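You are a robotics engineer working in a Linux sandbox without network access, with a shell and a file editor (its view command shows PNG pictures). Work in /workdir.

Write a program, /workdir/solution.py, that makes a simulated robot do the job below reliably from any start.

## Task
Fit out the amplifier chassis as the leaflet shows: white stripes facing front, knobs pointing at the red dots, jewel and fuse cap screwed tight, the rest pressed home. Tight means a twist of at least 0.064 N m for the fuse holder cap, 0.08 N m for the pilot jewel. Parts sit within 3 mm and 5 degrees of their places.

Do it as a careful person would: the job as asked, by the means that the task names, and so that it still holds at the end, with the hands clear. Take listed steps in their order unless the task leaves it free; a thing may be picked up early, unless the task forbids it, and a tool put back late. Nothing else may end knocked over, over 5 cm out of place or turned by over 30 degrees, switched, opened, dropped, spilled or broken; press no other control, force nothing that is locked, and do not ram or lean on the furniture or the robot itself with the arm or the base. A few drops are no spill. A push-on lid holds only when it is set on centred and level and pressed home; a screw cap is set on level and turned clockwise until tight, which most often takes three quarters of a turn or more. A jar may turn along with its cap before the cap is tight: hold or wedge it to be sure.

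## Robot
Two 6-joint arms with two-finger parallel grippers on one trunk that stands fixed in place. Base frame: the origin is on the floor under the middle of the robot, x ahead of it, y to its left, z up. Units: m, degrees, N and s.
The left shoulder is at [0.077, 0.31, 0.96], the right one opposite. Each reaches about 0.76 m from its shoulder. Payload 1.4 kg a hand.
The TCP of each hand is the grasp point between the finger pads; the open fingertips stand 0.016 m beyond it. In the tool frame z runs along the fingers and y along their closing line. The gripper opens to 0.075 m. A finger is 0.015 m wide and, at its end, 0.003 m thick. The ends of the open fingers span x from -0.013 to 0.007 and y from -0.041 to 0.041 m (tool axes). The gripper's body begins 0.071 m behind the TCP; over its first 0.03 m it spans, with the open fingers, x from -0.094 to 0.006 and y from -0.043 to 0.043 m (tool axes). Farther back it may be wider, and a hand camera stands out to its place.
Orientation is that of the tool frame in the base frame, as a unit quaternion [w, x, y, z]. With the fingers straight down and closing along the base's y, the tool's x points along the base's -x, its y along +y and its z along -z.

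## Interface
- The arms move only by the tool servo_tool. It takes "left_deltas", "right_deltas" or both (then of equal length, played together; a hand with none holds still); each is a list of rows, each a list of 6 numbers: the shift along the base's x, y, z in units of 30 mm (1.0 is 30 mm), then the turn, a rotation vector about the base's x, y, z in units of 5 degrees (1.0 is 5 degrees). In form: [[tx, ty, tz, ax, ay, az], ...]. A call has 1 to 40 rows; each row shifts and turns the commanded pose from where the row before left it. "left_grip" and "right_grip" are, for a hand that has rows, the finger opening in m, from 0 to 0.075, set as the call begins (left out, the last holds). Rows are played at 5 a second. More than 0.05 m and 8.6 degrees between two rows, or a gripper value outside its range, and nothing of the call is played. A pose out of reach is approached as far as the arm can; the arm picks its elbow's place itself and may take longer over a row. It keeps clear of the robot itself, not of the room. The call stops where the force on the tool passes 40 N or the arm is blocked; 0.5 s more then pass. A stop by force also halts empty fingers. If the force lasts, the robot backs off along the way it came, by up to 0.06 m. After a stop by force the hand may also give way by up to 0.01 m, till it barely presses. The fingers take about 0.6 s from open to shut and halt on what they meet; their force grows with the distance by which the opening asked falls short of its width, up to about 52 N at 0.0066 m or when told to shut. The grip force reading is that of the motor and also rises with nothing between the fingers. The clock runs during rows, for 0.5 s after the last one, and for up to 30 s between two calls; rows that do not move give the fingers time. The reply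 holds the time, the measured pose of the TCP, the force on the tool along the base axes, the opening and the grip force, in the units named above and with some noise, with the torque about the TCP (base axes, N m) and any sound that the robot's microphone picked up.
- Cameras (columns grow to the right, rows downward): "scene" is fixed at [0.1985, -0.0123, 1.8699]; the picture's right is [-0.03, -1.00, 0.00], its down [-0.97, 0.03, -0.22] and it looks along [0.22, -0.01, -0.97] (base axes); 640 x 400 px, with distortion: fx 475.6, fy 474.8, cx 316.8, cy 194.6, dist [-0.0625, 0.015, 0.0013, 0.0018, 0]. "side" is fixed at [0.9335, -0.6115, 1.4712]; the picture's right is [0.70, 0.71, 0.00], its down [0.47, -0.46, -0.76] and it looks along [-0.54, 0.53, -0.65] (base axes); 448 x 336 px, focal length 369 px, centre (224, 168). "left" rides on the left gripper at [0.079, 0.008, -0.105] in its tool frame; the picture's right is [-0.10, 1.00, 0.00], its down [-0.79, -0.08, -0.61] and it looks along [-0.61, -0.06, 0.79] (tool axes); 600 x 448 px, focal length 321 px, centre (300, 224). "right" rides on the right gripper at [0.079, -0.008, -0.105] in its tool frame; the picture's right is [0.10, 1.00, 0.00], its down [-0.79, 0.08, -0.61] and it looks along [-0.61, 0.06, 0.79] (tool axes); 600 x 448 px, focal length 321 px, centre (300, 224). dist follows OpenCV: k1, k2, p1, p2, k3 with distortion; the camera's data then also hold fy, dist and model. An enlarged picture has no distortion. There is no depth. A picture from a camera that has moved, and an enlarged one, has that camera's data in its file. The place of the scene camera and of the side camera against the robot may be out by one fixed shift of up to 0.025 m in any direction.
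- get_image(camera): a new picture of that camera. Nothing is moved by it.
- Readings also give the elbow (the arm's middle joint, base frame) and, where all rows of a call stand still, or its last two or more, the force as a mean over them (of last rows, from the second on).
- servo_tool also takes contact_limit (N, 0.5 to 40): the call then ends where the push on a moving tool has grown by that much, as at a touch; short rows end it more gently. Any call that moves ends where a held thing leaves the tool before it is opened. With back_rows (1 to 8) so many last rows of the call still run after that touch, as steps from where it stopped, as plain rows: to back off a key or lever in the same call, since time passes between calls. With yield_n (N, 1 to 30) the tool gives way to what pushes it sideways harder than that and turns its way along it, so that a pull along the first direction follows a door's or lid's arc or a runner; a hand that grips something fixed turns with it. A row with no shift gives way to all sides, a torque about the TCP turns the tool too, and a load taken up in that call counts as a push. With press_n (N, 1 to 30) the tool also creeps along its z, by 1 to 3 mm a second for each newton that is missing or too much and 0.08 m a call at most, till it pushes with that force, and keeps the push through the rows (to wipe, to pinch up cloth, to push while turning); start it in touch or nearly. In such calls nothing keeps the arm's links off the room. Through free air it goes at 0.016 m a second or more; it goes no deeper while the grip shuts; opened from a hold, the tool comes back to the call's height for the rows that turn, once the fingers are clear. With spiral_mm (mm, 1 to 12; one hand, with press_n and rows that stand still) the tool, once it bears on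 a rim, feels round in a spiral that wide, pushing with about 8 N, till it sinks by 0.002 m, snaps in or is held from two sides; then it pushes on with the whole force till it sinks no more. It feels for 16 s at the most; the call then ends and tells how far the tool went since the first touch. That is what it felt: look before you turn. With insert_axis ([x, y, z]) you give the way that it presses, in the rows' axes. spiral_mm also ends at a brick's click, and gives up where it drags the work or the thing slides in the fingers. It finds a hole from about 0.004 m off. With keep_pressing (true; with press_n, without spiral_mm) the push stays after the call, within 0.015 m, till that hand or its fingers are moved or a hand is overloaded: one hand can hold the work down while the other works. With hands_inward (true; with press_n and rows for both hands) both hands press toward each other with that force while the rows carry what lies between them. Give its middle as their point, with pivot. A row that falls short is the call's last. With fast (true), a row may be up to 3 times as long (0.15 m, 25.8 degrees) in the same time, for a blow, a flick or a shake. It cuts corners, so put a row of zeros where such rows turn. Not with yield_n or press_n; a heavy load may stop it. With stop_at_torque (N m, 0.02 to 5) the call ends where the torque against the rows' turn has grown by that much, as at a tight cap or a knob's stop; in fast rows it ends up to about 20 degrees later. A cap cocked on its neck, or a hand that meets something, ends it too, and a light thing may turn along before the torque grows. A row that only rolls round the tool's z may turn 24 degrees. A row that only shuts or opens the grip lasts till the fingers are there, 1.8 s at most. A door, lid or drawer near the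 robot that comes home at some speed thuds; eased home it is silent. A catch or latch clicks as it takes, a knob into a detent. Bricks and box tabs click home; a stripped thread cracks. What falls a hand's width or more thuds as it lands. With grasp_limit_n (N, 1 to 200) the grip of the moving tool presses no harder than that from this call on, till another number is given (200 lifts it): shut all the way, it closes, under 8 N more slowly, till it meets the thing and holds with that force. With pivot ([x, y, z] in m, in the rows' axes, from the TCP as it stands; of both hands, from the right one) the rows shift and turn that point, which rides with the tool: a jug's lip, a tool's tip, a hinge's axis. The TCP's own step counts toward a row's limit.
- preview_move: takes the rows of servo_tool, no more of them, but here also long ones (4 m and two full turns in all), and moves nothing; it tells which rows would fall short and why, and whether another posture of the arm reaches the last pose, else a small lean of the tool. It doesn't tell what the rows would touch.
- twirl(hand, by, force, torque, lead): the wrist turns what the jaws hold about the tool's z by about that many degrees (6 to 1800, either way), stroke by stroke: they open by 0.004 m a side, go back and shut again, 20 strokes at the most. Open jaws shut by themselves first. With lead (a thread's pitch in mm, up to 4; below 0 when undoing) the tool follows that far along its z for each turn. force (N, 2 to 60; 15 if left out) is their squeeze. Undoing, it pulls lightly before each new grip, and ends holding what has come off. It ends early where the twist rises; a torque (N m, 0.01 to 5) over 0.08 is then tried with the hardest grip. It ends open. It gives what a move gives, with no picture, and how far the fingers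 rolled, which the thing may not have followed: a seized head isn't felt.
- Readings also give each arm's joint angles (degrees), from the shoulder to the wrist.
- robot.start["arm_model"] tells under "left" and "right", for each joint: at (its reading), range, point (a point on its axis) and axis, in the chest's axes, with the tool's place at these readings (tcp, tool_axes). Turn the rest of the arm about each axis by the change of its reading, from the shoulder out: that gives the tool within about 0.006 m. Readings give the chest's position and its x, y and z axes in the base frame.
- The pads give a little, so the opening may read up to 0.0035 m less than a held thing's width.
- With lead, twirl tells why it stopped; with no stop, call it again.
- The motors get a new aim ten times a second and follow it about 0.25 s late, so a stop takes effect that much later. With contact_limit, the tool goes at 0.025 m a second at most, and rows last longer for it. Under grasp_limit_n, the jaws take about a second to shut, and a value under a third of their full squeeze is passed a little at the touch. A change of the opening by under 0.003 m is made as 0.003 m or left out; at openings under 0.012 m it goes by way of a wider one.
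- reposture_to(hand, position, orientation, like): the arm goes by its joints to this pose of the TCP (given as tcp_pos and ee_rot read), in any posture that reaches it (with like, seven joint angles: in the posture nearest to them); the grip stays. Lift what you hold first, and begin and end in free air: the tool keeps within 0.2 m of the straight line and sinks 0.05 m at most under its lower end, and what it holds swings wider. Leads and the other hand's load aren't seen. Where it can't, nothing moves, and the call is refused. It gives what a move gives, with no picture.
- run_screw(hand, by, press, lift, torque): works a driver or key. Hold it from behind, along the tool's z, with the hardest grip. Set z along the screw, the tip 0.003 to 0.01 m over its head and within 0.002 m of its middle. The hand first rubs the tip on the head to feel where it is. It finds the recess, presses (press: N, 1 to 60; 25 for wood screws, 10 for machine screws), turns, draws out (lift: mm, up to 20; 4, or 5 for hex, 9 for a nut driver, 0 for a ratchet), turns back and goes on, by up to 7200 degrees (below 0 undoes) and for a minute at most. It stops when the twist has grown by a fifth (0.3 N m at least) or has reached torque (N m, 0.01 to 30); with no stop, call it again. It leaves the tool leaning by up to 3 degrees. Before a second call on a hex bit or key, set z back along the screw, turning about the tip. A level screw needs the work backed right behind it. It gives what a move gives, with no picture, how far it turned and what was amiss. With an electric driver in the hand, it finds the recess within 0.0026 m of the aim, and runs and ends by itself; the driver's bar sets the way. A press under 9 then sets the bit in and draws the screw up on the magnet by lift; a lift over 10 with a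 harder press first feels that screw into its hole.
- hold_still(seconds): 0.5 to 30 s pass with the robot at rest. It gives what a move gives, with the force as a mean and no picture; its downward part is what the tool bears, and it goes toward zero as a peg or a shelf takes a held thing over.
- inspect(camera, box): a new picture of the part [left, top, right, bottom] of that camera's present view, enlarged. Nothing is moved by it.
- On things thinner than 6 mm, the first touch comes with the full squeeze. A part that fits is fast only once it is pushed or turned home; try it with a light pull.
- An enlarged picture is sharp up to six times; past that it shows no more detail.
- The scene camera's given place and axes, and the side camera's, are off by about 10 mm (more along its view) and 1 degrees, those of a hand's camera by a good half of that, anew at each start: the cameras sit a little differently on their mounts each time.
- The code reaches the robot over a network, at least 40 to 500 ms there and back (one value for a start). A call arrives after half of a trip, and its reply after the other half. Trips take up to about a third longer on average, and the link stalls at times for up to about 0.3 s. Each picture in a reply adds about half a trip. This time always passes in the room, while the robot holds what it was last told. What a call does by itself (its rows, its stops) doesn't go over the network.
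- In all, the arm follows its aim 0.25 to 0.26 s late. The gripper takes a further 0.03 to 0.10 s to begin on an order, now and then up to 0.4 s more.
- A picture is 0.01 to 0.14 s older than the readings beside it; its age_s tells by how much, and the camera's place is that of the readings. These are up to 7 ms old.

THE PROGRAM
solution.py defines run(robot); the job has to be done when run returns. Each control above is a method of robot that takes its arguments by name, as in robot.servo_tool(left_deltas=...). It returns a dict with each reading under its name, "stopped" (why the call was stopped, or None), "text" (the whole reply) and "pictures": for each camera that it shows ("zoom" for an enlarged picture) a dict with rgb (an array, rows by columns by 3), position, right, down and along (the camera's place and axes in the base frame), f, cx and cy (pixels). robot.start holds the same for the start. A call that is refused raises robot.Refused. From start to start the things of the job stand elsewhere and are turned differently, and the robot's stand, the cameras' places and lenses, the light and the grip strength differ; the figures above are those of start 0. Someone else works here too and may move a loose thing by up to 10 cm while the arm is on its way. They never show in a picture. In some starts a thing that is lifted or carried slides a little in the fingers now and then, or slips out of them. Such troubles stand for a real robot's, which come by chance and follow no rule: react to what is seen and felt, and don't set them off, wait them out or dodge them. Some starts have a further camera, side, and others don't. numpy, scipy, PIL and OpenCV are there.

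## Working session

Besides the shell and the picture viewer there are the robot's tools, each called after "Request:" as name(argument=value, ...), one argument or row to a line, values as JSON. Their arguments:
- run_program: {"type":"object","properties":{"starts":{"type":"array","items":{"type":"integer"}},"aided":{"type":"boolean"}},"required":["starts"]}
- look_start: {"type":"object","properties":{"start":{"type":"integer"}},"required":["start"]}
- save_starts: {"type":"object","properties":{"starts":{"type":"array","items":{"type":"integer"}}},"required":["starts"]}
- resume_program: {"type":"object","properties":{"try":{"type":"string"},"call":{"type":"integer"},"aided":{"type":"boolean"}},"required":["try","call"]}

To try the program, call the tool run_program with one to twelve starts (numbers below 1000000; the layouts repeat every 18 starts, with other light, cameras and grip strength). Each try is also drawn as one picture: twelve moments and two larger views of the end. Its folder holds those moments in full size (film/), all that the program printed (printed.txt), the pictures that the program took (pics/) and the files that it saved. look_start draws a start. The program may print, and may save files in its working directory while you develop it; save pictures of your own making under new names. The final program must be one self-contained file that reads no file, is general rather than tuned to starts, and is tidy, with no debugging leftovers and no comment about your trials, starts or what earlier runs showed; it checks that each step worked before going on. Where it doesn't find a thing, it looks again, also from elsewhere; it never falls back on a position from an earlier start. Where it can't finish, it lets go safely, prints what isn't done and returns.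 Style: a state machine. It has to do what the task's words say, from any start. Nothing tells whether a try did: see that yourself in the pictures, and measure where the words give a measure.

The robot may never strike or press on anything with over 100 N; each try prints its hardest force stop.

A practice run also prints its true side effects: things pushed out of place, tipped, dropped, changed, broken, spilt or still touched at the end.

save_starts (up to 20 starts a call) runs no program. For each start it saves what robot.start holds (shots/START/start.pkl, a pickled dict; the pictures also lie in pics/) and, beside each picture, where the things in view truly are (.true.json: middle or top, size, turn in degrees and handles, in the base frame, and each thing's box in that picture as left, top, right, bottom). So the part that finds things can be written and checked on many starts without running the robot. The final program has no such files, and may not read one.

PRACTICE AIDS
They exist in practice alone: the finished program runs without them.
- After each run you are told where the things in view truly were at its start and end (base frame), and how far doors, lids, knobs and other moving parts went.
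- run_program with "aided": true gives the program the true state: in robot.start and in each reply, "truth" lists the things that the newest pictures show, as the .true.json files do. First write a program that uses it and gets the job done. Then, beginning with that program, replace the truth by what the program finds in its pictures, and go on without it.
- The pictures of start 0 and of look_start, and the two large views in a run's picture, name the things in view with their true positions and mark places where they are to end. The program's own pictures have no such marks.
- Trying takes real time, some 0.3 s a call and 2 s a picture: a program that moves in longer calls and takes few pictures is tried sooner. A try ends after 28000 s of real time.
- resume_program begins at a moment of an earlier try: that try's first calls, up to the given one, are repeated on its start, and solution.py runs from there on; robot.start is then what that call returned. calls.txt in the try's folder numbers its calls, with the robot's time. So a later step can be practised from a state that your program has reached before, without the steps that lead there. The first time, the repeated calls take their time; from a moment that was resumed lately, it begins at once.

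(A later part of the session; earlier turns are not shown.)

```bash
cd /workdir && cat src/58_hold.py
```

```text
# ---------------------------------------------------------------------------------------------
# Handling a part
# ---------------------------------------------------------------------------------------------

STANDOFF = .05
LIFT = .035
HOVER = .021
SCREW_GRIP, SCREW_TORQUE = 30, .11
# A search for a hole: a spiral, wider along the arm, where its joints stick more, and the offsets for each attempt.
SPIRAL = MM * np.linspace((2, 1), (5.5, 4.5), 30) * np.sin(np.arange(30)[:, None] * np.pi / 3 + (np.pi / 2, 0))
SPIRAL = np.pad(SPIRAL, [(2, 2), (0, 0)])
OFFSETS = .45 * MM * np.sqrt(np.arange(18))[:, None] * np.sin(np.arange(18)[:, None] * 2.4 + (np.pi / 2, 0))
OFFSETS = OFFSETS.reshape(3, 6, 2).swapaxes(0, 1)


@dataclass
class Hold:
    """An arm and the pose of its tool in the frame of a part, which is that wide between the fingers."""
    arm: Arm
    part: Part
    tool: np.ndarray
    width: float
    slack: np.ndarray = 0.0

    @property
    def pose(self):
        """Where the part is while the arm holds it so."""
        return self.arm.tool @ invert(self.tool)

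    @property
    def load(self):
        return carry_balls(invert(self.tool), self.part.kind.balls)

    @property
    def slant(self):
        """The angle between the fingers and the part's axis."""
        return np.arccos(np.clip(-self.tool[2, 2], -1, 1))

    @property
    def loaded(self):
        """Whether the fingers are shut on anything."""
        return self.arm.opening == 0 and self.arm.width > min(self.width / 3, 4 * MM)

    @property
    def gripping(self):
        """Whether they are shut on something of the right width."""
        return self.loaded and -4 * MM < self.arm.width - self.width < 3 * MM

    def centre(self):
        """Takes the part to lie midway between the fingers."""
        inner = invert(self.tool)
        axis, middle = inner[:3, 2], carry(inner, (POINTER_MIDDLE * (self.part.kind is KNOB), 0, 0))
        self.tool = invert(advance(inner, np.r_[0, -middle[1], 0, np.cross(axis, unit(axis * (1, 0, 1)))]))

    def angles(self, poses):
        """The motor angles that hold the part at these poses."""
        return self.arm.model.motor_angles(poses @ self.tool)

    def opening(self, pose, solids):
        """The opening that leaves the fingers as much room from the part at a pose as from what is round it."""
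        margins = np.array([12, 10, 8, 6, 4.5, 3]) * MM
        room = clearance(carry_balls(pose @ self.tool, finger_balls(self.width + margins)), solids)
        return min(self.width + margins[np.argmax(np.minimum(room, margins / 2))], .075)

    def close_in(self, pose, force=200):
        """Brings the open fingers round the part at a pose and shuts them."""
        tool = pose @ self.tool
        self.part.failures.append(tool)
        if self.part.kind is FUSE and not upright(pose):
            tool = shift(z=-2.5 * MM) @ tool  # so thin a part is taken with the fingertips on the ground
        self.arm.approach(tool, tool[:3, 2], (.036, .023, .011, 0))
        if self.arm.settle(tool) < 4 * MM:
            self.arm.grip(0, force)
        trace(f"  grip {self.arm.width / MM:.1f} of {self.width / MM:.1f} off", (gap(tool, self.arm.tool) / np.repeat([MM, DEG], 3)).round(1))  #DEV
        if not self.gripping:
            raise Trouble("the fingers missed the part")
        self.part.failures.pop()

    def lift(self, height):
        """Raises the hand; tells whether the part came along."""
        start = self.arm.tool
        self.arm.glide(shift(z=height) @ start)
        return self.arm.tool[2, 3] > start[2, 3] + 8 * MM and self.loaded

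    def carry_to(self, pose, solids):
        """Takes the part to a pose, if possible along a low arch, from which it would not fall far."""
        arm, goal, along = self.arm, self.angles(pose), np.linspace(0, 1, 13)[:, None]
        poses = arm.model.tool(arm.q + along * (goal - arm.q)) @ invert(self.tool)
        middles = self.part.kind.middle(poses)
        straighten = middles[0] + along * (middles[-1] - middles[0]) - middles
        bulges = [np.sqrt(4 * along * (1 - along)) * (x, 0, z) for z in np.arange(.015, .14, .02) for x in (0, -.05, .05, -.1)]
        arm.move(goal, solids, self.load, preferred=[self.angles(shift(*(straighten + bulge).T) @ poses)[1:-1] for bulge in bulges])

    def let_go(self, solids):
        if self.arm.opening == 0:
            self.width = max(self.width, self.arm.width + MM)
        self.arm.grip(max(self.opening(self.pose, solids), self.arm.opening))
        self.arm.glide(self.arm.tool @ shift(z=-STANDOFF), .09)

    def bear(self, poses, forces, **options):
        """Leads the part through poses while it bears with these forces on whatever it meets."""
        rows = zip(self.angles(poses), np.broadcast_to(forces, (len(poses), 3)), poses[:, :3, 3])
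        aims = [q + self.slack + self.arm.give(q, force, point) for q, force, point in rows]
        self.arm.play(self.arm.steps_through(aims), **options)

    def axes(self, pose):
        """Level directions at a pose: away from the arm's base, and across that."""
        out = unit((pose - self.arm.model.base)[:3, 3] * (1, 1, 0))
        return out, np.cross(UP, out)

    def feel(self, rim, offsets):
        """Rubs the part lightly on the rim of a hole, in a spiral round each offset in turn, till it drops."""
        self.slack = self.arm.approach(rim @ self.tool, -UP, (.013, .007, .0035))
        for offset in offsets:
            places = (offset + SPIRAL) @ np.array(self.axes(rim))
            self.bear(shift(*places.T) @ rim, np.outer(np.minimum(np.arange(len(places)) * .75, 1.5), -UP))
            off = gap(rim, self.pose)
            trace("    rubbed", (offset / MM).round(1), (off[:3] / MM).round(1))  #DEV
            if off[2] < -2.5 * MM or length(off[:2]) > 4 * MM:
                break

    def sink(self, seat):
        """Wriggles the part down toward its seat, bearing harder where it sticks."""
        across = self.axes(seat)[1]
        for force in (1.5, 4, 8):
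            last = np.inf
            while MM < (height := self.pose[2, 3] - seat[2, 3]) < last - .5 * MM:
                last, step = height, np.clip(height / 6, MM, 3 * MM)
                places = (self.pose[:3, 3] + seat[:3, 3] + UP * height) / 2 - np.outer([1, 2, 3], UP * step)
                self.bear(frame(seat[:3, :3], places), np.outer([.4, -.4, 0], across) - UP * force)
                trace(f"    sink {force} N", (self.pose[:3, 3] - seat[:3, 3] * (1, 1, 0)).round(4) / MM)  #DEV
            if np.isfinite(last):
                self.bear(np.array([self.pose] * 2), 0)  # the arm bends under the push, and reads too low till that ends
                trace("    eased", (self.pose[:3, 3] - seat[:3, 3] * (1, 1, 0)).round(4) / MM)  #DEV

    def swing(self, pose, start, end, force=0.0, **options):
        """Turns the hand about the axis of the part at a pose, from one angle to another, bearing down on it."""
        turns = np.linspace(start, end, int(abs(end - start) / (8 * DEG)) + 2)[1:]
        self.bear(pose @ turn(2, turns), -UP * force, **options)

    def twist(self, angle):
        """Turns the part in its socket by just that angle."""
        pose, start, end = self.part.pose, 0, angle
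        for _ in range(3):
            if abs(end - start) > .6 * DEG:
                self.swing(pose, start, end, 1)
                start, end = end, end + wrap(heading(pose) + angle - heading(self.pose))
                trace(f"    twist left {(end - start) / DEG:.1f}")  #DEV
        self.part.pose = pose @ turn(2, angle)

    def resists(self, pose, stroke):
        """Turns the part on till its twist rises; tells whether it did so at once."""
        try:
            self.swing(pose, 0, stroke, 2, stop_at_torque=SCREW_TORQUE)
        except Stopped as stop:
            trace(f"    stopped at {wrap(heading(self.pose) - heading(pose)) / DEG:.0f}", stop)  #DEV
            return "torque" in str(stop) and abs(wrap(heading(self.pose) - heading(pose))) < 25 * DEG
        return False

    def press(self, forces=(16, 21, 26, 31, 36, 41)):
        """Pushes the part down, harder each time; tells whether it snapped in."""
        q, foot, snaps = self.arm.q, self.pose[:3, 3], self.arm.snaps
        for force in forces:
            try:
                self.arm.shove(q, force, foot)
            except Stopped as stop:  #DEV
                trace("    stopped", stop)  #DEV
                break  #DEV
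            except Stopped:
                break
            trace(f"    pressed z {self.pose[2, 3] / MM:.1f}")  #DEV
            if self.arm.snaps > snaps:
                break
        return self.arm.snaps > snaps

    def stays_put(self):
        """Whether the part stands a light pull; it is set back down in any case."""
        pose, self.slack = self.pose, 0.0
        self.bear(np.array([pose] * 3), UP * 4)
        rise = self.pose[2, 3] - pose[2, 3]
        self.bear(np.array([pose] * 3), -UP * 2)
        trace(f"    pull rise {rise / MM:.1f}")  #DEV
        return rise < 3 * MM and self.gripping
```

```bash
cd /workdir && cat src/70_job.py
```

```text
# ---------------------------------------------------------------------------------------------
# The job
# ---------------------------------------------------------------------------------------------

TOLERANCE = 2.8 * DEG
THREAD = 1120 * DEG  # a little more than it takes; the rest is lost as the part slips in the fingers
PATIENCE = 200  # steps for one socket


class Job:
    """The state machine: each state is a method that does one step, checks it and returns the next state."""

    def __init__(self, robot):
        self.robot, self.lettering, self.bench = robot, Lettering(), Bench()
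        self.scene, self.arms = FixedCamera(robot, "scene"), [Arm(robot, side) for side in SIDES]
        self.grasps = {kind: Grasps.of(kind) for kind in COUNTS}
        self.setbacks = (Trouble, robot.Refused, ValueError, LookupError, cv2.error)  # the last: a search with nothing to go on
        self.calibrated = False
        self.plan = None
        self.hold = None  # set while fingers are at a part
        self.unseen = None  # places that are yet to be searched for a lost part

    @property
    def socket(self):
        """The socket that is next in the leaflet."""
        return next((socket for socket in self.bench.sockets if not socket.done), None)

    def run(self):
        state, socket, steps = self.calibrate, None, 0
        while self.socket and steps < PATIENCE:
            steps, socket = steps + 1 if self.socket is socket else 0, self.socket
            trace(f"== {state.__name__} {socket.kind.name} #{self.robot.n} t={self.robot.t:.0f}")  #DEV
            try:
                state = state()
            except self.setbacks as trouble:  #DEV
                trace(f"!! {type(trouble).__name__} {trouble} #{self.robot.n}", "" if isinstance(trouble, Trouble) else __import__("traceback").format_exc())  #DEV
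                state, steps = self.recover, steps + 3  #DEV
            except self.setbacks:
                state, steps = self.recover, steps + 3
        self.finish()

    # Moving and looking

    def other(self, arm):
        return self.arms[1 - self.arms.index(arm)]

    def obstacles(self, arm):
        return self.bench.solids() + self.other(arm).solids()

    def park(self, arm):
        if not arm.parked:
            arm.move(arm.rest, self.obstacles(arm))
            arm.regain()

    def park_both(self):
        """Parks both arms; if one is in the other's way, that one goes first."""
        for arm in self.arms:
            with suppress(Trouble):
                self.park(arm)
        for arm in self.arms:
            self.park(arm)

    def reach(self, arm, tool, opening):
        """Brings the fingers to a little way before a pose."""
        self.park(self.other(arm))
        arm.move(arm.model.motor_angles(tool @ shift(z=-STANDOFF)), self.obstacles(arm), opening=opening)

    def vantage(self, arms, points, toward, distances=(.2, .36)):
        """Takes one of these arms to where its camera sees the points, if possible from the direction `toward`."""
        target, solids = points.mean(0), self.bench.solids()
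        for farther in (0, .15):
            options = []
            for arm in arms:
                q, eyes = arm.outlooks(target, np.add(distances, farther), solids + self.other(arm).solids(.07), count=12000)
                costs = length(unit(eyes - target) - toward) ** 2 + .08 * np.abs(q - arm.q).max(1)
                balls = self.other(arm).balls(self.other(arm).q)
                for index in np.argsort(costs)[:60]:
                    options.append((costs[index] + 1.5 * hidden(points, eyes[index], solids, balls).mean(), arm, q[index]))
            trace("  vantage", len(options), round(min([9] + [option[0] for option in options]), 2))  #DEV
            for _, arm, q in sorted(options, key=lambda option: option[0])[:20:4]:
                with suppress(Trouble):
                    arm.move(q, self.obstacles(arm))
                    return arm
        raise Trouble("no place to look from")

    def take_bearings(self, arm):
        """Corrects an arm's model by the lettering, as far as its camera sees that."""
        view = arm.camera.shoot(self.lettering.points)
        before = arm.tool  #DEV
        arm.sight(view, self.lettering.refine(view, (.005, .02), False))
        trace(f"  bearings {arm.side} {len(arm.model.sightings)}", (gap(before, arm.tool) / np.repeat([MM, DEG], 3)).round(1))  #DEV

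    def picture(self, camera, view):
        balls = [carry_balls(arm.tool, np.vstack([finger_balls(arm.width), KNUCKLES])) if arm.camera is camera
                 else arm.balls(arm.q) for arm in self.arms]
        return Picture(view, camera.white, np.vstack(balls))

    def close_up(self, camera, kind, pose):
        return self.picture(camera, camera.shoot(np.vstack([solid.corners(.012) for solid in kind.solids(pose)])))

    def study(self, part, camera):
        """Fits a loose part anew with one more close picture; tells where that one alone has it, if anywhere."""
        kind, picture = part.kind, self.close_up(camera, part.kind, part.pose)
        part.pictures = part.pictures[-1:] + [picture]
        match = self.bench.refit(part, part.pictures)
        record("refit", kind, part.pose, match, part.pictures)  #DEV
        seen = fit(kind, match.pose, np.diag([1.5 * MM] * 3 + [1.5 * DEG] * 3), [picture], self.bench.solids(part), rounds=3)
        record("seen", kind, match.pose, seen, [picture])  #DEV
        if plausible(seen):
            part.pose = match.pose
            return seen.pose
        if seen.share > .4:
            self.bench.doubt(part)
        return part.pose

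    def study_held(self, *observers):
        """Corrects the hold by what the camera of that hand, and perhaps that of the other, shows of the part.

        If that agrees poorly, the part may have slid down between the fingers, and is sought lower too.
        """
        hold, kind, solids = self.hold, self.hold.part.kind, self.bench.solids(self.hold.part)
        hold.centre()
        spread = np.diag([3 * MM, .6 * MM, 3 * MM, 1.5 * DEG, 5 * DEG, 1.5 * DEG]) @ np.kron(np.eye(2), hold.arm.tool[:3, :3].T)
        if kind is KNOB:
            spread = np.vstack([spread, np.r_[0, 0, 0, 3 * DEG * hold.pose[:3, 2]]])
        options = []
        for slid in (0, HOVER / 2, HOVER):
            pictures = [self.close_up(arm.camera, kind, shift(z=-slid) @ hold.pose) for arm in (hold.arm, *observers)]
            match = fit(kind, shift(z=-slid) @ hold.pose, spread, pictures, solids, colour=30, rounds=5)
            record("held", kind, hold.pose, match, pictures, spread=spread, tool=hold.arm.tool, solids=solids)  #DEV
            options.append((match.edges - .04 * bool(slid), match, pictures))
            if options[0][0] > .16 or self.socket.holds(hold.pose):
                break
        _, match, pictures = max(options, key=lambda option: option[0])
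        if sharp(match):
            hold.tool = invert(match.pose) @ hold.arm.tool
            if kind is SHIELD and not self.socket.holds(match.pose) and wrong_way_round(match.pose, pictures, solids):
                hold.tool = invert(kind.flipped(match.pose)) @ hold.arm.tool
                raise Trouble("the shield is held upside down")

    def study_stripe(self):
        """Corrects the hold by a small turn, if the camera of that hand shows the stripe a little off."""
        hold, kind, solids = self.hold, self.hold.part.kind, self.bench.solids(self.hold.part)
        picture = self.close_up(hold.arm.camera, kind, hold.pose)
        match = fit(kind, hold.pose, np.diag([2 * MM] * 3 + [1.5 * DEG] * 2 + [0]), [picture], solids, colour=30, rounds=5)
        record("stripe", kind, hold.pose, match, [picture], solids=solids)  #DEV
        stripe = stripe_turn(kind, match.pose, picture, solids)
        if sharp(match) and stripe and abs(stripe) < 12 * DEG:
            hold.tool = turn(2, -stripe) @ hold.tool

    def release(self):
        self.hold.let_go(self.bench.solids(self.hold.part))
        self.hold = None

    def grip_in_socket(self, angle, force=200):
        """Takes hold of the part in the socket to turn it by an angle; tells how much of that one stroke does."""
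        part = self.socket.part
        hold, stroke = plan_stroke(self.arms, self.grasps[part.kind], self.socket, angle, self.bench)
        trace(f"  stroke {stroke / DEG:.0f} of {angle / DEG:.0f} {hold.arm.side} slant {np.degrees(np.arccos(-hold.tool[2, 2])):.0f}", (hold.tool[:3, 3] / MM).round())  #DEV
        self.reach(hold.arm, part.pose @ hold.tool, hold.opening(part.pose, self.bench.solids(part)))
        self.hold = hold
        hold.close_in(part.pose, force)
        return stroke

    def calibrate_arm(self, arm):
        """Looks at the lettering from postures that differ as much as they can."""
        middle, visited = np.array([-.03, 0, 0]), []
        while len(arm.model.sightings) < 9:
            if len(visited) > 15:
                raise Trouble("a hand's camera does not find the chassis")
            count = len(arm.model.sightings)
            solids = [LEAFLET.moved(shift(x=-.02)), Solid.box((-300, -700, -58), (250, 700, 65 if count else 90))]
            distances, aside = ((.18, .36), (12 * DEG, 24 * DEG)) if count else ((.27, .36), (5 * DEG, 12 * DEG))
            q, eyes = arm.outlooks(middle, distances, solids, aside)
            steepness = unit(eyes - middle)[:, 2]
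            apart = np.array([length((q - other) * (1, 1, 1, 1, 1, .6)) for other in visited or [arm.rest]])
            if count:
                merits = np.minimum(apart.min(0), .05 + .3 * count) - .25 * apart[-1] - (steepness < .35)
            else:
                merits = np.minimum(apart.min(0), .4) + 2 * steepness - .2 * np.abs(q[:, 4:]).sum(1)
            visited.append(q[np.argmax(merits)])
            arm.move(visited[-1], solids)
            before = arm.tool  #DEV
            view = arm.camera.shoot(self.lettering.points) if count else arm.camera.take(arm.camera.whole.centre, 1.05)
            found = self.lettering.refine(view, (.015, .05)) if count else None
            arm.sight(view, found or self.lettering.locate(view, .3, np.arange(-8, 9, 4) * DEG, [.92, 1, 1.08], (.03, .1)))
            trace(f"  cal {arm.side} {len(arm.model.sightings)}", (visited[-1] / DEG).round(), (gap(before, arm.tool) / np.repeat([MM, DEG], 3)).round(1))  #DEV
        arm.move(arm.rest, solids)

    # The states

    def calibrate(self):
        """Ties the scene camera and both arms to the chassis."""
        for arm in self.arms:
            arm.follow([arm.rest])
        if not self.scene.register(self.lettering):
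            raise Trouble("the scene camera does not find the chassis")
        base = self.scene.robot_base()
        for arm in self.arms:
            arm.model = ArmModel(base @ arm.origin, arm.model.nominal_mount)
            self.calibrate_arm(arm)
            base[:3, 3] += (arm.model.base - arm.model.nominal_base)[:3, 3]
        self.calibrated = True
        return self.survey

    def survey(self):
        """Sees from above where the loose parts are now."""
        self.park_both()
        view = self.scene.map(TRAY, (-.3, -.62), (.16, .62), 1000)
        drift = self.lettering.drift(view)
        if drift is not None:
            self.scene.pose, view = invert(drift) @ self.scene.pose, view.at(invert(drift) @ view.pose)
            for known in (self.bench, *(arm.model for arm in self.arms)):
                known.reframe(invert(drift))
        picture = self.picture(self.scene, view)
        self.bench.find_trays(picture)
        self.bench.update(picture)
        self.bench.find_clutter(picture)
        return self.inspect if self.socket.part else self.choose

    def choose(self):
        """Plans how to bring a part to the socket."""
        kind = self.socket.kind
        for part in self.bench.loose(kind):
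            if part.pose is not None and not part.pictures and self.study(part, self.scene) is None:
                return self.survey
        parts = [part for part in self.bench.loose(kind) if part.pose is not None]
        if not parts or any(part.handled for part in self.bench.lost(kind)):
            return self.look_around
        for part in parts:
            if self.socket.holds(part.pose):
                self.socket.take(part, part.pose)
                return self.inspect
        self.plan = plan_carry(self.arms, self.grasps[kind], parts, self.socket, self.bench)
        return self.pick if self.plan and self.plan.cost < RISKY else self.drag

    def look_around(self):
        """Seeks a lost part with a hand's camera, first in the places that the scene camera does not see."""
        if self.unseen is None or not len(self.unseen):
            first, self.unseen = self.unseen is None, self.bench.places()
            self.bench.ghosts = self.bench.ghosts if first else []
            view = self.scene.outline()
            blind = hidden(self.unseen, view.eye, self.bench.solids()) | ~view.shows(self.scene.raw_pixels(self.unseen), 8)
            self.unseen = self.unseen[blind] if first and blind.any() else self.unseen
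        near = length(self.unseen[:, None] - self.unseen) < .09
        near = near[np.argmax(near.sum(1))]
        points, self.unseen = self.unseen[near], self.unseen[~near]
        self.park_both()
        arm = self.vantage(self.arms, points, UP, (.25, .42))
        picture = self.picture(arm.camera, arm.camera.take(arm.camera.whole.centre, 1.05))
        view = picture.view
        self.unseen = self.unseen[~view.shows(view.project(self.unseen), 40) | (length(self.unseen - view.eye) > .45)
                                  | hidden(self.unseen, view.eye, self.bench.solids(), picture.balls)]
        for part in self.bench.lost(self.socket.kind):
            match = self.bench.search(part, picture)
            record("search", part.kind, None, match, [picture])  #DEV
            if match:
                part.moved(match.pose)
                self.study(part, arm.camera)
        return self.choose

    def drag(self):
        """Pulls a part that the fingers can hardly get round out of its corner, if a closer look shows no better way."""
        kind = self.socket.kind
        part = self.plan.hold.part if self.plan else next(part for part in self.bench.loose(kind) if part.pose is not None)
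        if len(part.pictures) < 2:
            self.study(part, self.vantage(self.arms, kind.middle(part.pose)[None] + UP * 1.2 * kind.radius, UP).camera)
            return self.choose
        drag = plan_drag(self.arms, self.grasps[kind], part, self.bench)
        if self.plan and (not drag or drag[0] > self.plan.cost):
            return self.pick
        if not drag:
            self.bench.doubt(part)
            return self.survey
        _, arm, tool, pull = drag
        self.reach(arm, tool, 0)
        try:
            slack = arm.approach(tool, tool[:3, 2], (.036, .023, .011, 0))
            arm.settle(tool)
            arm.glide(shift(*pull) @ tool, .03, slack)
        finally:
            part.moved(None)
            arm.glide(arm.tool @ shift(z=-STANDOFF))
        return self.survey

    def pick(self):
        """Takes the part up, if a look from the hand shows it to be where the plan has it."""
        hold = self.plan.hold
        arm, part, planned = hold.arm, hold.part, hold.part.pose
        opening = hold.opening(planned, self.bench.solids(part))
        self.reach(arm, planned @ hold.tool, opening)
        pose = self.study(part, arm.camera)
        if pose is None:
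            return self.survey
        change = gap(planned @ hold.tool, part.pose @ hold.tool)
        if length(change[:3]) > 5 * MM or length(change[3:]) > 7 * DEG:
            return self.choose
        self.hold = hold
        part.moved(part.pose)
        hold.close_in(pose)
        x, _, z = (invert(pose @ hold.tool) @ arm.tool)[:3, 3]
        hold.tool = hold.tool @ shift(x, 0, z)
        part.taken_from, part.pose, part.failures, self.unseen = part.pose, None, [], None
        if not hold.lift(LIFT):
            part.moved(part.taken_from)
            raise Trouble("the part stayed behind")
        return self.seat if self.plan.direct else self.put_down

    def put_down(self):
        """Sets the part down, to take it anew."""
        hold, target = self.hold, self.plan.target
        rim = lowered(hold.part.kind, target, self.bench.floors)
        hold.carry_to(shift(z=LIFT) @ target, self.obstacles(hold.arm))
        hold.part.moved(target)
        if rim[2, 3] > target[2, 3] + 3 * MM:
            hold.feel(rim, OFFSETS[0])
            hold.sink(target)
        else:
            hold.arm.approach(target @ hold.tool, -UP, (.02, .011, .004, 0, -.002))
        self.release()
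        return self.survey

    def seat(self):
        """Puts the part into its socket, under the eye of the other hand."""
        hold, socket, seat = self.hold, self.socket, self.plan.target
        arm, hover = hold.arm, shift(z=socket.rim - socket.free + HOVER)
        hold.carry_to(hover @ seat, self.obstacles(arm))
        side = unit(arm.tool[:3, 1] * (1, 1, 0))
        side *= np.sign(side @ (self.other(arm).model.base - seat)[:3, 3])
        points = carry(hold.pose, [(0, 0, z) for z in np.linspace(0, socket.kind.length, 6)])
        observer = self.vantage([self.other(arm)], points, unit(side + .45 * UP), (.22, .42))
        self.take_bearings(observer)
        for offsets in OFFSETS:
            self.study_held(observer)
            seat = plan_release(hold, socket, self.bench.solids())
            if seat is None:
                raise Trouble("the part can't go in as it is held")
            arm.move(hold.angles(hover @ seat), self.obstacles(arm), hold.load)
            hold.feel(shift(z=socket.rim - socket.free) @ seat, offsets)
            trace("  felt", (hold.pose[:3, 3] - seat[:3, 3] * (1, 1, 0)).round(4) / MM)  #DEV
            drop = socket.rim - hold.pose[2, 3]
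            if drop > -MM and np.hypot(*(hold.pose - seat)[:2, 3]) < 5 * MM + np.clip(drop / 2, 0, 3 * MM):
                hold.sink(seat)
            self.study_held(observer)
            if socket.holds(hold.pose):
                break
            if not hold.lift(socket.rim + HOVER - hold.pose[2, 3]):
                return self.leave
        else:
            raise Trouble("the part does not go in")
        socket.take(hold.part, hold.pose)
        aligned = socket.kind is not KNOB or abs(heading(hold.pose)) < 8 * DEG
        if socket.kind in (*STRIPES, *THREADED, FUSE) or hold.slant > 60 * DEG or not aligned:
            self.release()
        return self.inspect if socket.kind in STRIPES else self.screw if socket.kind in THREADED else self.fasten

    def leave(self):
        """Lets go of a part that is stuck at the socket or has slipped out there, to see what became of it."""
        self.socket.take(self.hold.part, self.hold.pose)
        self.hold.part.failures.append(self.hold.arm.tool)
        self.release()
        return self.survey

    def inspect(self):
        """Looks from the front how the part sits in its socket."""
        socket, part, kind = self.socket, self.socket.part, self.socket.kind
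        points = carry(socket.pose(socket.home), [(-kind.radius - MM, 0, z) for z in np.linspace(.012, min(kind.length, .035), 3)])
        arm = self.vantage(self.arms, points, unit(np.array([-1, 0, 2 if kind is KNOB else .7])))
        self.take_bearings(arm)
        picture, solids = self.close_up(arm.camera, kind, part.pose), self.bench.solids(part)
        spread = np.diag([.3 * MM, .3 * MM, 2.5 * MM, 1.5 * DEG, 1.5 * DEG, 8 * DEG if kind is KNOB else 0])
        spread[3:5, :3] = np.cross(spread[3:5, 3:], UP * kind.length / 2)  # it tilts about its foot
        match = fit(kind, part.pose, spread, [picture], solids, colour=30, rounds=5)
        record("seated", kind, part.pose, match, [picture], solids=solids)  #DEV
        if part.failures:
            on_rim = socket.pose(socket.rim) @ turn(2, heading(part.pose))
            on_rim = fit(kind, on_rim, np.diag([4 * MM, 4 * MM, MM, DEG, DEG, 0]), [picture], solids, colour=30, rounds=5)
            record("on rim", kind, part.pose, on_rim, [picture], solids=solids)  #DEV
            match = on_rim if on_rim.edges > match.edges + .04 else match
        if len(part.failures) > (3 if sharp(match) and socket.holds(match.pose) else 0):
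            socket.part, socket.fast, part.failures = None, False, []
            part.moved(match.pose if sharp(match) else None)
            return self.survey
        angle = heading(match.pose) if kind is KNOB else 0
        if kind in STRIPES:
            stripe = stripe_turn(kind, match.pose, picture, solids)
            angle = 140 * DEG if stripe is None else wrap(heading(match.pose) + stripe)
        trace(f"  angle {angle / DEG:.1f}")  #DEV
        part.pose = socket.pose((match.pose[2, 3] + socket.home) / 2) @ turn(2, angle)
        socket.fast &= match.pose[2, 3] < socket.home + (1.5 if kind in THREADED else 2.2) * MM
        socket.angle, last = angle, socket.angle
        if socket.fast and (abs(angle) < TOLERANCE or kind is not CAPACITOR or abs(angle - last) < .5 * DEG):
            return self.tick_off
        return self.screw if kind in THREADED else self.fasten

    def fasten(self):
        """Turns the part to face the right way or, if it was seen to need little of that, also presses it home."""
        socket, part = self.socket, self.socket.part
        angle = -heading(part.pose) if socket.kind in KEYED else 0
        stroke = angle if self.hold else self.grip_in_socket(angle)
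        self.hold.twist(stroke)
        if abs(angle - stroke) < DEG and (socket.kind is KNOB or socket.kind in STRIPES and abs(angle) < 8 * DEG):
            study = self.study_held if socket.kind is KNOB else self.study_stripe
            study()  # the part may have rolled as the fingers shut
            part.pose = part.pose @ turn(2, heading(self.hold.pose) - heading(part.pose))
            angle = stroke = -heading(part.pose)
            trace(f"  held off {angle / DEG:.1f}")  #DEV
            self.hold.twist(stroke)
        if socket.kind is FUSE:
            self.hold.press([12])
            socket.fast = True
        elif not socket.fast and abs(angle) < 8 * DEG and abs(angle - stroke) < DEG:
            socket.fast = self.hold.press() or self.hold.stays_put()
            if not socket.fast:
                part.failures.append(self.hold.arm.tool)
        self.release()
        return self.tick_off if socket.fast and socket.kind not in (*KEYED, FUSE) else self.inspect

    def screw(self):
        """Turns the part clockwise, stroke by stroke, down its whole thread and on till it stands the twist."""
        socket, pose = self.socket, self.socket.part.pose
        stroke = self.grip_in_socket(-THREAD, SCREW_GRIP)
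        hold, at, tries = self.hold, 0, 0
        while not socket.fast and tries < 4:
            if at or socket.screwed >= THREAD:
                hold.arm.grip(hold.opening(pose, self.bench.solids(hold.part)))
                hold.swing(pose, at, 0)
                hold.arm.grip(0, SCREW_GRIP)
            if not hold.gripping:
                raise Trouble("the fingers missed the part")
            if socket.screwed < THREAD:
                at = max(stroke, socket.screwed - THREAD - DEG)
                hold.swing(pose, 0, at, 2)
                socket.screwed -= at
            else:
                socket.fast, tries = hold.resists(pose, stroke), tries + 1
                at = stroke / 2 + wrap(heading(hold.pose) - heading(pose) - stroke / 2)
            trace(f"    screwed {socket.screwed / DEG:.0f} M", hold.arm.reply[hold.arm.side + "_wrist_torque"], (hold.pose[:3, 3] - pose[:3, 3]).round(4) / MM)  #DEV
        if not socket.fast:
            hold.part.failures.append(hold.arm.tool)
        self.release()
        return self.inspect

    def tick_off(self):
        self.socket.done, self.bench.ghosts, self.unseen = True, [], None
        return self.survey

    def recover(self):
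        """Gets the hands clear after a step has gone wrong; a part that is still held is put down."""
        hold = self.hold
        if not self.calibrated:
            return self.calibrate
        if hold:
            with suppress(Trouble):
                self.park(self.other(hold.arm))
        if hold and hold.part.pose is None:
            socket = self.socket
            x, y, z = socket.kind.middle(hold.pose) - UP * socket.kind.length / 2
            over = np.hypot(x - socket.x, y - socket.y) < .02
            if hold.loaded and (hold.lift(max(.025, over * (socket.rim + HOVER - z))) or not over):
                target = plan_release(hold, None, self.bench.solids())
                self.plan = Plan(hold, hold.part.taken_from if target is None else target)
                return self.put_down
            if over:
                return self.leave
        if hold:
            self.release()
        for arm in self.arms:
            if not arm.route(arm.rest, self.obstacles(arm)):
                arm.glide(shift(z=.03) @ arm.tool)
        return self.survey

    def finish(self):
        """Leaves the hands empty and clear, and tells what is not done."""
        state = self.recover
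        for _ in range(6):
            try:
                state = state()
                if state not in (self.recover, self.put_down, self.leave):
                    self.park_both()
                    break
            except self.setbacks:
                state = self.recover
        if self.hold:
            with suppress(self.setbacks):
                self.hold.arm.play([np.r_[-.01 * UP, 0, 0, 0]] * 40, contact_limit=8)
            with suppress(self.setbacks):
                self.release()
        undone = [socket.kind.name for socket in self.bench.sockets if not socket.done or abs(socket.angle) > 5 * DEG]
        print("Not done: " + ", ".join(undone) if undone else "The chassis is fitted out.")


def run(robot):
    Job(robot).run()
```

```bash
cd /workdir && for s in 161 163; do echo == $s; grep -n -B22 -A6 'pop' runs/042_start$s/trace.txt | cut -c1-200; done
```

```text
== 161
523-    approach 7 off [-0.4 -0.1  0.5  0.1  0.1 -0.1]
524-    approach 4 off [ 0.1  0.1  1.5  0.2 -0.2 -0. ]
525-    rubbed [0. 0.] [-1.9  1.6 -7.2]
526-  felt [-1.9  1.6 48.8]
527-    sink 1.5 N [-1.1  1.3 36.5]
528-    sink 1.5 N [-0.9  1.3 23.9]
529-    sink 1.5 N [-0.8  2.  11.3]
530-    sink 1.5 N [-0.   1.4  9.2]
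531-    sink 1.5 N [-0.6  2.2  8.9]
532-    eased [0.2 2.4 9.4]
533-    sink 4 N [-0.4  2.1  8.3]
534-    sink 4 N [-0.2  1.6  8.2]
535-    eased [0.8 1.3 9.1]
536-    sink 8 N [-1.6  3.3  0.5]
537-    eased [0.6 2.9 3. ]
538-  held tube shield [-2.6 20.5 34.1] ax [-0.03  0.01  1.  ] e0.32 c0.42 s0.97 moved [1.1 0.2 0.3] 2d ERR [-0.6  1.5  1.1] tilt 2/2 yaw 36.0
539-== fasten tube shield #567 t=810
540-  shove 16 lean [ 0.  -0.1] give [-0.5  6.5  3.8  7.7 11.   0.2] room 6
541-    pressed z 3.1
542-  shove 21 lean [ 0.1 -0.2] give [-1.9  8.5  5.   9.8 12.   0.3] room 6
543-   >>> # 569 ['heard: snap']
544-    pressed z 2.2
545:   >>> # 571 ['heard: pop']
546-== tick_off tube shield #571 t=816
547-== survey tube shield #571 t=816
548-  drift 63 [[-0.1, -0.1], [0.0, -0.0]]
549-== choose tube shield #581 t=830
550-plan tube shield [ -13. -276.  -28.] right slant 49 tool [-8.  0. 47.] roll -0.00 start 0.57 total 2.92 direct
551-== pick tube shield #581 t=830
== 163
783-    approach 13 off [-0.6  0.8  2.5 -0.2 -0.2  0. ]
784-    approach 7 off [-0.3  0.6 -1.4 -0.2  0.2  0. ]
785-    approach 4 off [ 0.7  0.6  1.4 -0.1 -0.1 -0. ]
786-    rubbed [0. 0.] [  0.3  -1.6 -13.1]
787-  felt [ 0.3 -1.6 42.9]
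788-    sink 1.5 N [ 0.9 -1.7 28. ]
789-    sink 1.5 N [ 0.8 -1.9 11.9]
790-    sink 1.5 N [ 1.  -0.9  8.7]
791-    sink 1.5 N [ 1.1 -0.6  6. ]
792-    sink 1.5 N [ 1.8 -0.6  2.3]
793-    eased [ 1.9 -0.5  3.1]
794-  held tube shield [  -2.  -107.2   33.4] ax [-0.   -0.03  1.  ] e0.33 c0.37 s0.97 moved [0.5 0.5 0.3] 1d ERR [ 0.  -0.2  0.4] tilt 2/3 yaw -103.0
795-== fasten tube shield #701 t=1333
796-  shove 16 lean [-0.05  0.15] give [  1.1   6.    3.5   5.1 -11.4   0. ] room 10
797-    pressed z 3.5
798-  shove 21 lean [-0.05  0.2 ] give [  1.8   7.9   4.5   6.6 -14.    0. ] room 10
799-    pressed z 3.7
800-  shove 26 lean [-0.05  0.25] give [  2.7   9.8   5.6   8.  -16.2   0. ] room 10
801-    pressed z 2.2
802-  shove 31 lean [-0.1  0.3] give [  4.   11.8   7.   11.4 -17.6  -0.1] room 10
803-   >>> # 705 ['heard: snap']
804-    pressed z 0.8
805:   >>> # 707 ['heard: pop']
806-== tick_off tube shield #707 t=1345
807-== survey pilot bulb #707 t=1345
808-  drift 63 [[-0.0, -0.0], [0.1, -0.2]]
809-  gone can capacitor e0.29 c0.90 s1.00
810-  gone pilot jewel e0.37 c0.74 s1.00
811-  gone pointer knob e0.23 c0.91 s1.00
```

```bash
cd /workdir && cat dev/log.py | head -90; ls runs/042_start161 | head; sed -n '565,573p' runs/042_start161/calls.txt | cut -c1-600
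```

```text
import pickle, time, os, re
np.set_printoptions(precision=4,suppress=True,linewidth=170)
_T=open('trace.txt','w'); _R=open('records.pkl','wb'); ROBOT=None
def trace(*a):
    print(*a,file=_T,flush=True)
class Logged:
    def __init__(s,r): s._r=r; s.start=r.start; s.Refused=r.Refused; s.n=0; s.t=0; s.truth=r.start.get('truth'); s.known={}; s.job=None
    def __getattr__(s,name):
        def f(**k):
            r=getattr(s._r,name)(**k); s.n+=1; s.t=r.get('t',s.t)
            if name=='inspect':
                s.truth=r.get('truth'); s.known[id(r['pictures']['zoom']['rgb'])]=s.n
            if 'out of reach' in r['text']: trace('   ??? #',s.n,[l for l in r['text'].splitlines() if 'out of reach' in l])
            if 'heard' in r['text']: trace('   >>> #',s.n,[l for l in r['text'].splitlines() if 'heard' in l])
            return r
        return f
def truths():
    yc=round(-ROBOT.job.arms[0].model.base[1,3]/.05+6)*.05
    return [dict(t,p=np.array(t['centre'])-(.585,yc,.798)) for t in ROBOT.truth or []]
def record(name,kind,guess,match,pictures,**more):
    near=None; text=f'  {name} {kind.name}'
    if match:
        m=kind.middle(match.pose); text+=f' {(m/MM).round(1)} ax {match.pose[:3,2].round(2)} e{match.edges:.2f} c{match.colours:.2f} s{match.share:.2f}'
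        if guess is not None: text+=f' moved {((m-kind.middle(guess))/MM).round(1)} {length(gap(guess,match.pose)[3:])/DEG:.0f}d'
        ts=[t for t in truths() if t['name']==kind.name]
        if ts:
            near=min(ts,key=lambda t:length(t['p']-m)); text+=f' ERR {((m-near["p"])/MM).round(1)} tilt {np.degrees(np.arccos(match.pose[2,2])):.0f}/{near["tilt"]} yaw {near["yaw"]}'
    else: text+=' none'
    trace(text)
    pics=[]
    for p in pictures:
        if not hasattr(p,'tag'):
            p.tag=ROBOT.known.get(id(p.view.rgb)) if p.view.rgb.shape[1]<=640 else None
            if p.tag is None: p.tag=f'map{ROBOT.n}.jpg'; cv2.imwrite(p.tag,p.view.rgb[...,::-1],[1,92])
        pics.append(dict(tag=p.tag,focal=p.view.focal,centre=p.view.centre,pose=p.view.pose,white=p.white,balls=p.balls))
    if 'solids' in more: more['solids']=[(s.pose,s.half,s.radius) for s in more['solids']]
    pickle.dump(dict(name=name,kind=kind.name,n=ROBOT.n,guess=guess,match=match and vars(match),pics=pics,truth=near,truths=truths(),**more),_R); _R.flush()
START=int(re.findall(r'start(\d+)',os.getcwd())[-1])
def run(robot):
    global ROBOT
    ROBOT=Logged(robot); job=ROBOT.job=Job(ROBOT)
    only=ONLY.get(START)
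    if only is not None: job.bench.sockets=[job.bench.sockets[i] for i in only]
    try: job.run()
    except Exception:
        import traceback; trace(traceback.format_exc()); print(traceback.format_exc()[-400:])
    trace('END',ROBOT.n,ROBOT.t,'cpu',round(time.process_time()))
ONLY={}
calls.txt
film
film.png
map56.jpg
map644.jpg
map82.jpg
pics
printed.txt
records.pkl
solution.py
565 809.7 s servo_tool
566 809.7 s inspect
567 809.9 s inspect
568 812.1 s servo_tool
569 814.1 s servo_tool
570 815.1 s servo_tool
571 816.4 s servo_tool
572 821.5 s servo_tool
573 822.3 s reposture_to
```

```bash
cd /workdir && cat src/60_plan.py
```

```text
# ---------------------------------------------------------------------------------------------
# Choosing how to take a part. Costs are rough risks: about 1 for a tight spot, 2 for a put-down.
# ---------------------------------------------------------------------------------------------

PUT_DOWN = 2.0
RISKY = 3.8  # from here on it may be better to drag a part elsewhere before it is taken up


def spun(pose, step):
    """The pose, turned about its own z in steps all the way round."""
    return pose[..., None, :, :] @ turn(2, np.arange(0, 360, step) * DEG)


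def rate(arm, tools, widths, solids, rise=0.0):
    """The cost of bringing the tool to each pose, with its fingers round these widths, and of then raising it."""
    shape, widths = tools.shape[:-2], np.broadcast_to(widths, tools.shape[:-2]).ravel()
    tools = tools.reshape(-1, 4, 4)
    able, room = np.flatnonzero(tools[:, 2, 2] < -.15), np.full(len(tools), np.pi)
    for before, after in [(shift(z=rise), np.eye(4)), (np.eye(4), shift(z=-STANDOFF)), (np.eye(4), np.eye(4))]:
        q = arm.model.motor_angles(before @ tools[able] @ after, exact=False)
        room[able] = np.minimum(room[able], joint_room(q))
        able, q = able[room[able] > 3 * DEG], q[room[able] > 3 * DEG]
    body = np.concatenate([carry_balls(tools[able], BODY), arm_balls(arm.model.base, q)[:, -2:]], 1)
    backed = carry_balls(tools[able] @ shift(z=-STANDOFF), BODY)
    body = np.minimum(clearance(body, [*solids, arm.beam]), clearance(backed, [arm.beam]))
    able, body = able[body > 3 * MM], body[body > 3 * MM]
    narrow, wide = (clearance(carry_balls(tools[able], finger_balls(widths[able] + margin)), solids, 6 * MM)
                    for margin in (3 * MM, 10 * MM))
    costs = np.full(len(tools), np.inf)
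    costs[able] = np.where(narrow > -.5 * MM, (4 * DEG / room[able]) ** 2 + np.exp(1 - body / (4 * MM))
                           + 1.2 * np.exp(-np.abs(narrow) / (1.5 * MM)) + np.clip(.2 - wide / (6 * MM), 0, .8), np.inf)
    return costs.reshape(shape)


@dataclass
class Grasps:
    """Ways to hold a part: poses of the tool in the part's frame, the widths between the fingers and their costs."""
    tools: np.ndarray
    widths: np.ndarray
    costs: np.ndarray

    @classmethod
    def of(cls, kind):
        rows, depths = [], [(15 * MM, 0), (10 * MM, .1), (6 * MM, .4), (3 * MM, 1.2)]
        holds = [(shift(z=height), width, 0) for height, width in kind.holds]
        if kind is KNOB:
            holds += [(shift(POINTER_MIDDLE, 0, z * MM) @ turn(2, 90 * DEG), POINTER_LENGTH, .8) for z in (9, 12, 15)]
            holds += [(place @ turn(2, np.pi), *rest) for place, *rest in holds]
        for depth, cost in depths + [(1.5 * MM, 1.5), (0, 1.8)] * (kind is FUSE):
            for roll in turn(2, [0, np.pi]):
                reach = roll @ shift(z=depth - FINGERTIP)
                for slant in np.r_[0:70:7, 70:171 if kind is KNOB else 131:10] * DEG:
                    rows += [(place @ turn(1, np.pi - slant) @ reach, width, cost + more) for place, width, more in holds]
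                if kind in (PREAMP, SHIELD):
                    by_its_ends = frame([[0, 0, 1], [1, 0, 0], [0, 1, 0]], (0, 0, kind.length / 2))
                    rows.append((by_its_ends @ reach, kind.length, cost + .4))
        tools, widths, costs = map(np.array, zip(*rows))
        fits = clearance(carry_balls(tools, finger_balls(widths + MM)), kind.bulk) > -.2 * MM
        fits &= clearance(carry_balls(tools, BODY), kind.bulk) > 4 * MM
        return cls(tools[fits], widths[fits], costs[fits])

    def rate(self, arm, poses, solids, rise=0.0):
        """The cost of each grasp (columns) on a part at each pose (rows)."""
        tools = poses[:, None] @ self.tools
        return rate(arm, tools, self.widths, solids, rise) + self.costs + 4 * tools[..., 2, 1] ** 2

    def failure_costs(self, poses, failures):
        """What it costs that a grasp is much like the tool poses that have failed."""
        offs = [invert(failed) @ poses[:, None] @ self.tools for failed in failures]
        return sum(3 * np.exp(-(length(off[..., :3, 3]) / .015) ** 2 - 6 * (2 - np.abs(off[..., 1, 1]) - off[..., 2, 2]))
                   for off in offs)

    def push_costs(self, socket, scale):
        """What it costs that the fingers don't point along the part, as they should to push it, or come near the rim."""
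        slants = np.arccos(np.clip(-self.tools[:, 2, 2], -1, 1))
        fitting = min(FITTINGS, key=lambda solid: length((solid.pose - socket.pose(0))[:2, 3]))
        fingers = carry_balls(socket.pose(socket.free - MM) @ self.tools, finger_balls(self.widths))
        over_rim = 2 * np.exp(-clearance(fingers, [fitting]) / (1.5 * MM)) * (self.widths < 2 * fitting.radius)
        return np.where(slants < 88 * DEG, (slants / scale) ** 2 + over_rim, np.inf)


@dataclass
class Plan:
    """How a part is to be held, where it is to go, whether that is in its socket, and what taking it up costs."""
    hold: Hold
    target: np.ndarray
    direct: bool = False
    cost: float = 0.0


def put_downs(kind, solids):
    """Poses in front of the chassis in which a part can be put down, and which of them are alike."""
    spots = shift(*np.array([(x, y, TABLE) for x in (-.21, -.175) for y in np.arange(-.15, .16, .05)]).T)
    tilts = KNOB_STANCES[:2] if kind is KNOB else turn(1, [90 * DEG])
    poses = (spun(spots, 30)[:, :, None] @ tilts @ shift(z=-kind.length / 2)).reshape(-1, 4, 4)
    poses, groups = lowered(kind, poses, []), np.arange(len(poses))
    if kind in (*SMALL, SHIELD):
        standing = spun(spots, 20).reshape(-1, 4, 4)
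        alike = np.arange(len(standing)) // (1 if kind is KNOB else 18)
        poses, groups = np.concatenate([poses, standing]), np.r_[groups, len(groups) + alike]
    free = clearance(carry_balls(poses, kind.balls), [solid for solid in solids if solid is not TABLE_TOP]) > .015
    return poses[free], groups[free]


def rate_seats(arm, grasps, socket, solids, step=10):
    """The poses in which a part can go into the socket, and their cost with each grasp."""
    seats = spun(socket.pose(socket.free), step)
    costs = grasps.rate(arm, seats, solids, socket.rim - socket.free + .02) + grasps.push_costs(socket, 75 * DEG)
    return seats, costs + np.abs(heading(seats))[:, None] * (1.5 if socket.kind is KNOB else 0)


def rate_picks(arm, grasps, part, bench):
    """The turns of a resting part about its axis that make no difference, and the cost of each grasp at them."""
    spins = np.eye(4)[None]
    if part.kind is not KNOB:
        spins = spun(turn(2, np.arctan2(-part.pose[2, 1], -part.pose[2, 0])), 10)
    poses = part.pose @ spins
    costs = grasps.rate(arm, poses, bench.solids(part), LIFT) + grasps.failure_costs(poses, part.failures)
    rows, columns = np.nonzero(np.isfinite(costs))
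    fingers = carry_balls(poses[rows] @ grasps.tools[columns], finger_balls(grasps.widths[columns] + 10 * MM))
    neighbours = [solid for other in bench.loose() if other is not part for solid in other.solids]
    costs[rows, columns] += np.exp(-np.maximum(clearance(fingers, neighbours), 0) / (4 * MM))
    return spins, costs


def plan_carry(arms, grasps, parts, socket, bench):
    """The best plan for one of the parts, if there is any.

    Where no one grasp is good at both ends, it leads to a put-down from which the rest is easier.
    """
    solids = bench.solids()
    picks = [[rate_picks(arm, grasps, part, bench) for arm in arms] for part in parts]
    starts = np.array([[costs for _, costs in row] for row in picks])
    seats = [rate_seats(arm, grasps, socket, solids) for arm in arms]
    targets, table = seats[0][0], np.array([costs for _, costs in seats])
    goals = len(targets)
    if (starts.min(2) + table.min(1)).min() > PUT_DOWN + 1:
        stations, groups = put_downs(socket.kind, solids)
        costs = np.array([grasps.rate(arm, stations, solids, LIFT) for arm in arms])
        targets, direct = np.concatenate([targets, stations]), table
        for _ in range(2):
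            onward = np.full(groups.max(initial=0) + 1, np.inf)
            np.minimum.at(onward, groups, (costs + table.min(1)[:, None]).min((0, 2)))
            table = np.concatenate([direct, costs + onward[groups, None] + PUT_DOWN], 1)
    totals = starts + table.min(1)[:, None]
    if not np.isfinite(totals.min()):
        return None
    which, side, spin, grasp = np.unravel_index(np.argmin(totals), totals.shape)
    target, cost, spin = np.argmin(table[side, :, grasp]), starts[which, side, spin, grasp], picks[which][side][0][spin]
    trace("plan", socket.kind.name, (socket.kind.middle(parts[which].pose) / MM).round(), arms[side].side, "slant", round(np.degrees(np.arccos(-grasps.tools[grasp, 2, 2]))), "tool", (grasps.tools[grasp, :3, 3] / MM).round(), f"roll {(parts[which].pose @ spin @ grasps.tools[grasp])[2, 1]:.2f} start {starts[which, side, :, grasp].min():.2f} total {totals.min():.2f}", "direct" if target < goals else f"via {(socket.kind.middle(targets[target]) / MM).round()} {targets[target, :3, 2].round(1)}")  #DEV
    hold = Hold(arms[side], parts[which], spin @ grasps.tools[grasp], grasps.widths[grasp])
    return Plan(hold, targets[target] @ invert(spin), target < goals, cost)


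def plan_release(hold, socket, solids):
    """The best pose in the socket for a part as it is held, if any; without a socket, the best put-down."""
    spin = np.eye(4) if hold.part.kind is KNOB else turn(2, np.arctan2(hold.tool[1, 2], hold.tool[0, 2]))
    grasp = Grasps((invert(spin) @ hold.tool)[None], np.array([hold.width]), np.zeros(1))
    if socket:
        poses, costs = rate_seats(hold.arm, grasp, socket, solids, 2)
        costs += 3 * np.abs(heading(poses @ invert(hold.pose @ spin)))[:, None]
    else:
        poses = put_downs(hold.part.kind, solids)[0]
        costs = grasp.rate(hold.arm, poses, solids, LIFT)
    return poses[np.argmin(costs)] @ invert(spin) if np.isfinite(costs).any() else None


def plan_stroke(arms, grasps, socket, angle, bench):
    """How to hold the part in a socket to press it and turn it by an angle, and how much of that one stroke does."""
    part, step, options = socket.part, 5, []
    poses, solids = spun(part.pose, step), bench.solids(part)
    for arm in arms:
        costs = grasps.rate(arm, poses, solids) + grasps.push_costs(socket, 50 * DEG)
        worst = costs + grasps.failure_costs(poses, part.failures)
        if part.kind is KNOB:
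            worst[1:] = np.inf
        for count in range(1 + min(int(np.ceil(abs(angle) / DEG / step)), 36)):
            worst = np.maximum(worst, np.roll(costs, -int(np.sign(angle)) * count, 0))
            spin, grasp = np.unravel_index(np.argmin(worst), worst.shape)
            done = min(count * step * DEG, abs(angle))
            if np.isfinite(worst.min()) and (done or not angle):
                hold = Hold(arm, part, turn(2, spin * step * DEG) @ grasps.tools[grasp], grasps.widths[grasp])
                strokes = min(abs(angle), 2 * np.pi) / done if done else 0
                options.append((worst.min() + 1.2 * strokes, hold, np.sign(angle) * done))
    if not options:
        raise Trouble("no way to take hold of it in its socket")
    return min(options, key=lambda option: option[0])[1:]


def plan_drag(arms, grasps, part, bench):
    """The cost of pulling a lying part along its axis to a better place and of taking it there.

    With that come the arm, the pose of its shut fingers behind the part, and the shift they make; or None.
    """
    if upright(part.pose):
        return None
    kind, solids, options = part.kind, bench.solids(part), []
    low, high = (-np.pi, 0, -np.pi / 2, 6 * MM, -.6, -.2), (np.pi, 62 * DEG, np.pi / 2, 26 * MM, .6, .6)
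    yaw, lean, roll, behind, aside, above = np.random.default_rng(0).uniform(low, high, (30000, 6)).T
    ends = turn(2, yaw) @ turn(1, np.pi - lean) @ turn(2, roll) @ shift(z=-FINGERTIP)
    ends = shift(-behind - kind.length / 2, aside * kind.radius, above * kind.radius) @ ends
    for axis in unit(part.pose[:3, 2] * (1, 1, 0)) * np.array([[1], [-1]]):
        across = np.cross(UP, axis)
        tools = frame(np.c_[axis, across, UP], kind.middle(part.pose)) @ ends
        costs = np.array([rate(arm, tools, 0, bench.solids()) for arm in arms])
        costs += 2 * (aside ** 2 + np.maximum(above, 0) ** 2) + lean / 2
        tools, costs = tools[np.isfinite(costs).any(0)], costs[:, np.isfinite(costs).any(0)]
        gaps = np.arange(0, .031, .003)
        touch = clearance(carry_balls(shift(*np.outer(gaps, axis).T)[:, None] @ tools, finger_balls(0)), part.solids) < 0
        gaps, costs = gaps[touch.argmax(0)], np.where(touch.any(0), costs, np.inf)
        guidance = np.array([np.r_[.02 * axis + across * side * MM, 0, 0, yaw * DEG] for side in (0, -3, 3) for yaw in (0, -4, 4)])
        middle, balls = shift(z=kind.length / 2), kind.balls * (1, 1, 1, .8)
        pose = part.pose
        for _ in range(7):
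            poses = advance(pose @ middle, guidance) @ invert(middle)
            room = clearance(carry_balls(poses, balls), solids, 0)
            pose = poses[np.argmax(room)]
            way = kind.middle(pose) - kind.middle(part.pose)
            pulls = way + np.outer(gaps, axis)
            costs = np.maximum(costs, [rate(arm, shift(*pulls.T) @ tools, 0, solids) for arm in arms])
            if room.max() < -2 * MM or kind.middle(pose)[0] < -.22 or not np.isfinite(costs).any():
                break
            side, best = np.unravel_index(np.argmin(costs), costs.shape)
            afterwards = max(min(grasps.rate(arm, spun(likely, 10), solids, LIFT).min() for arm in arms)
                             for likely in poses[room == room.max()])
            afterwards = min(afterwards, 10 + 30 * kind.middle(pose)[0])
            options.append((costs.min() + afterwards + 3 * length(way), arms[side], tools[best], pulls[best]))
    trace("drag", *[f"{option[0]:.1f}@{(option[3] / MM).round()}" for option in options])  #DEV
    return min(options, key=lambda option: option[0], default=None)
```

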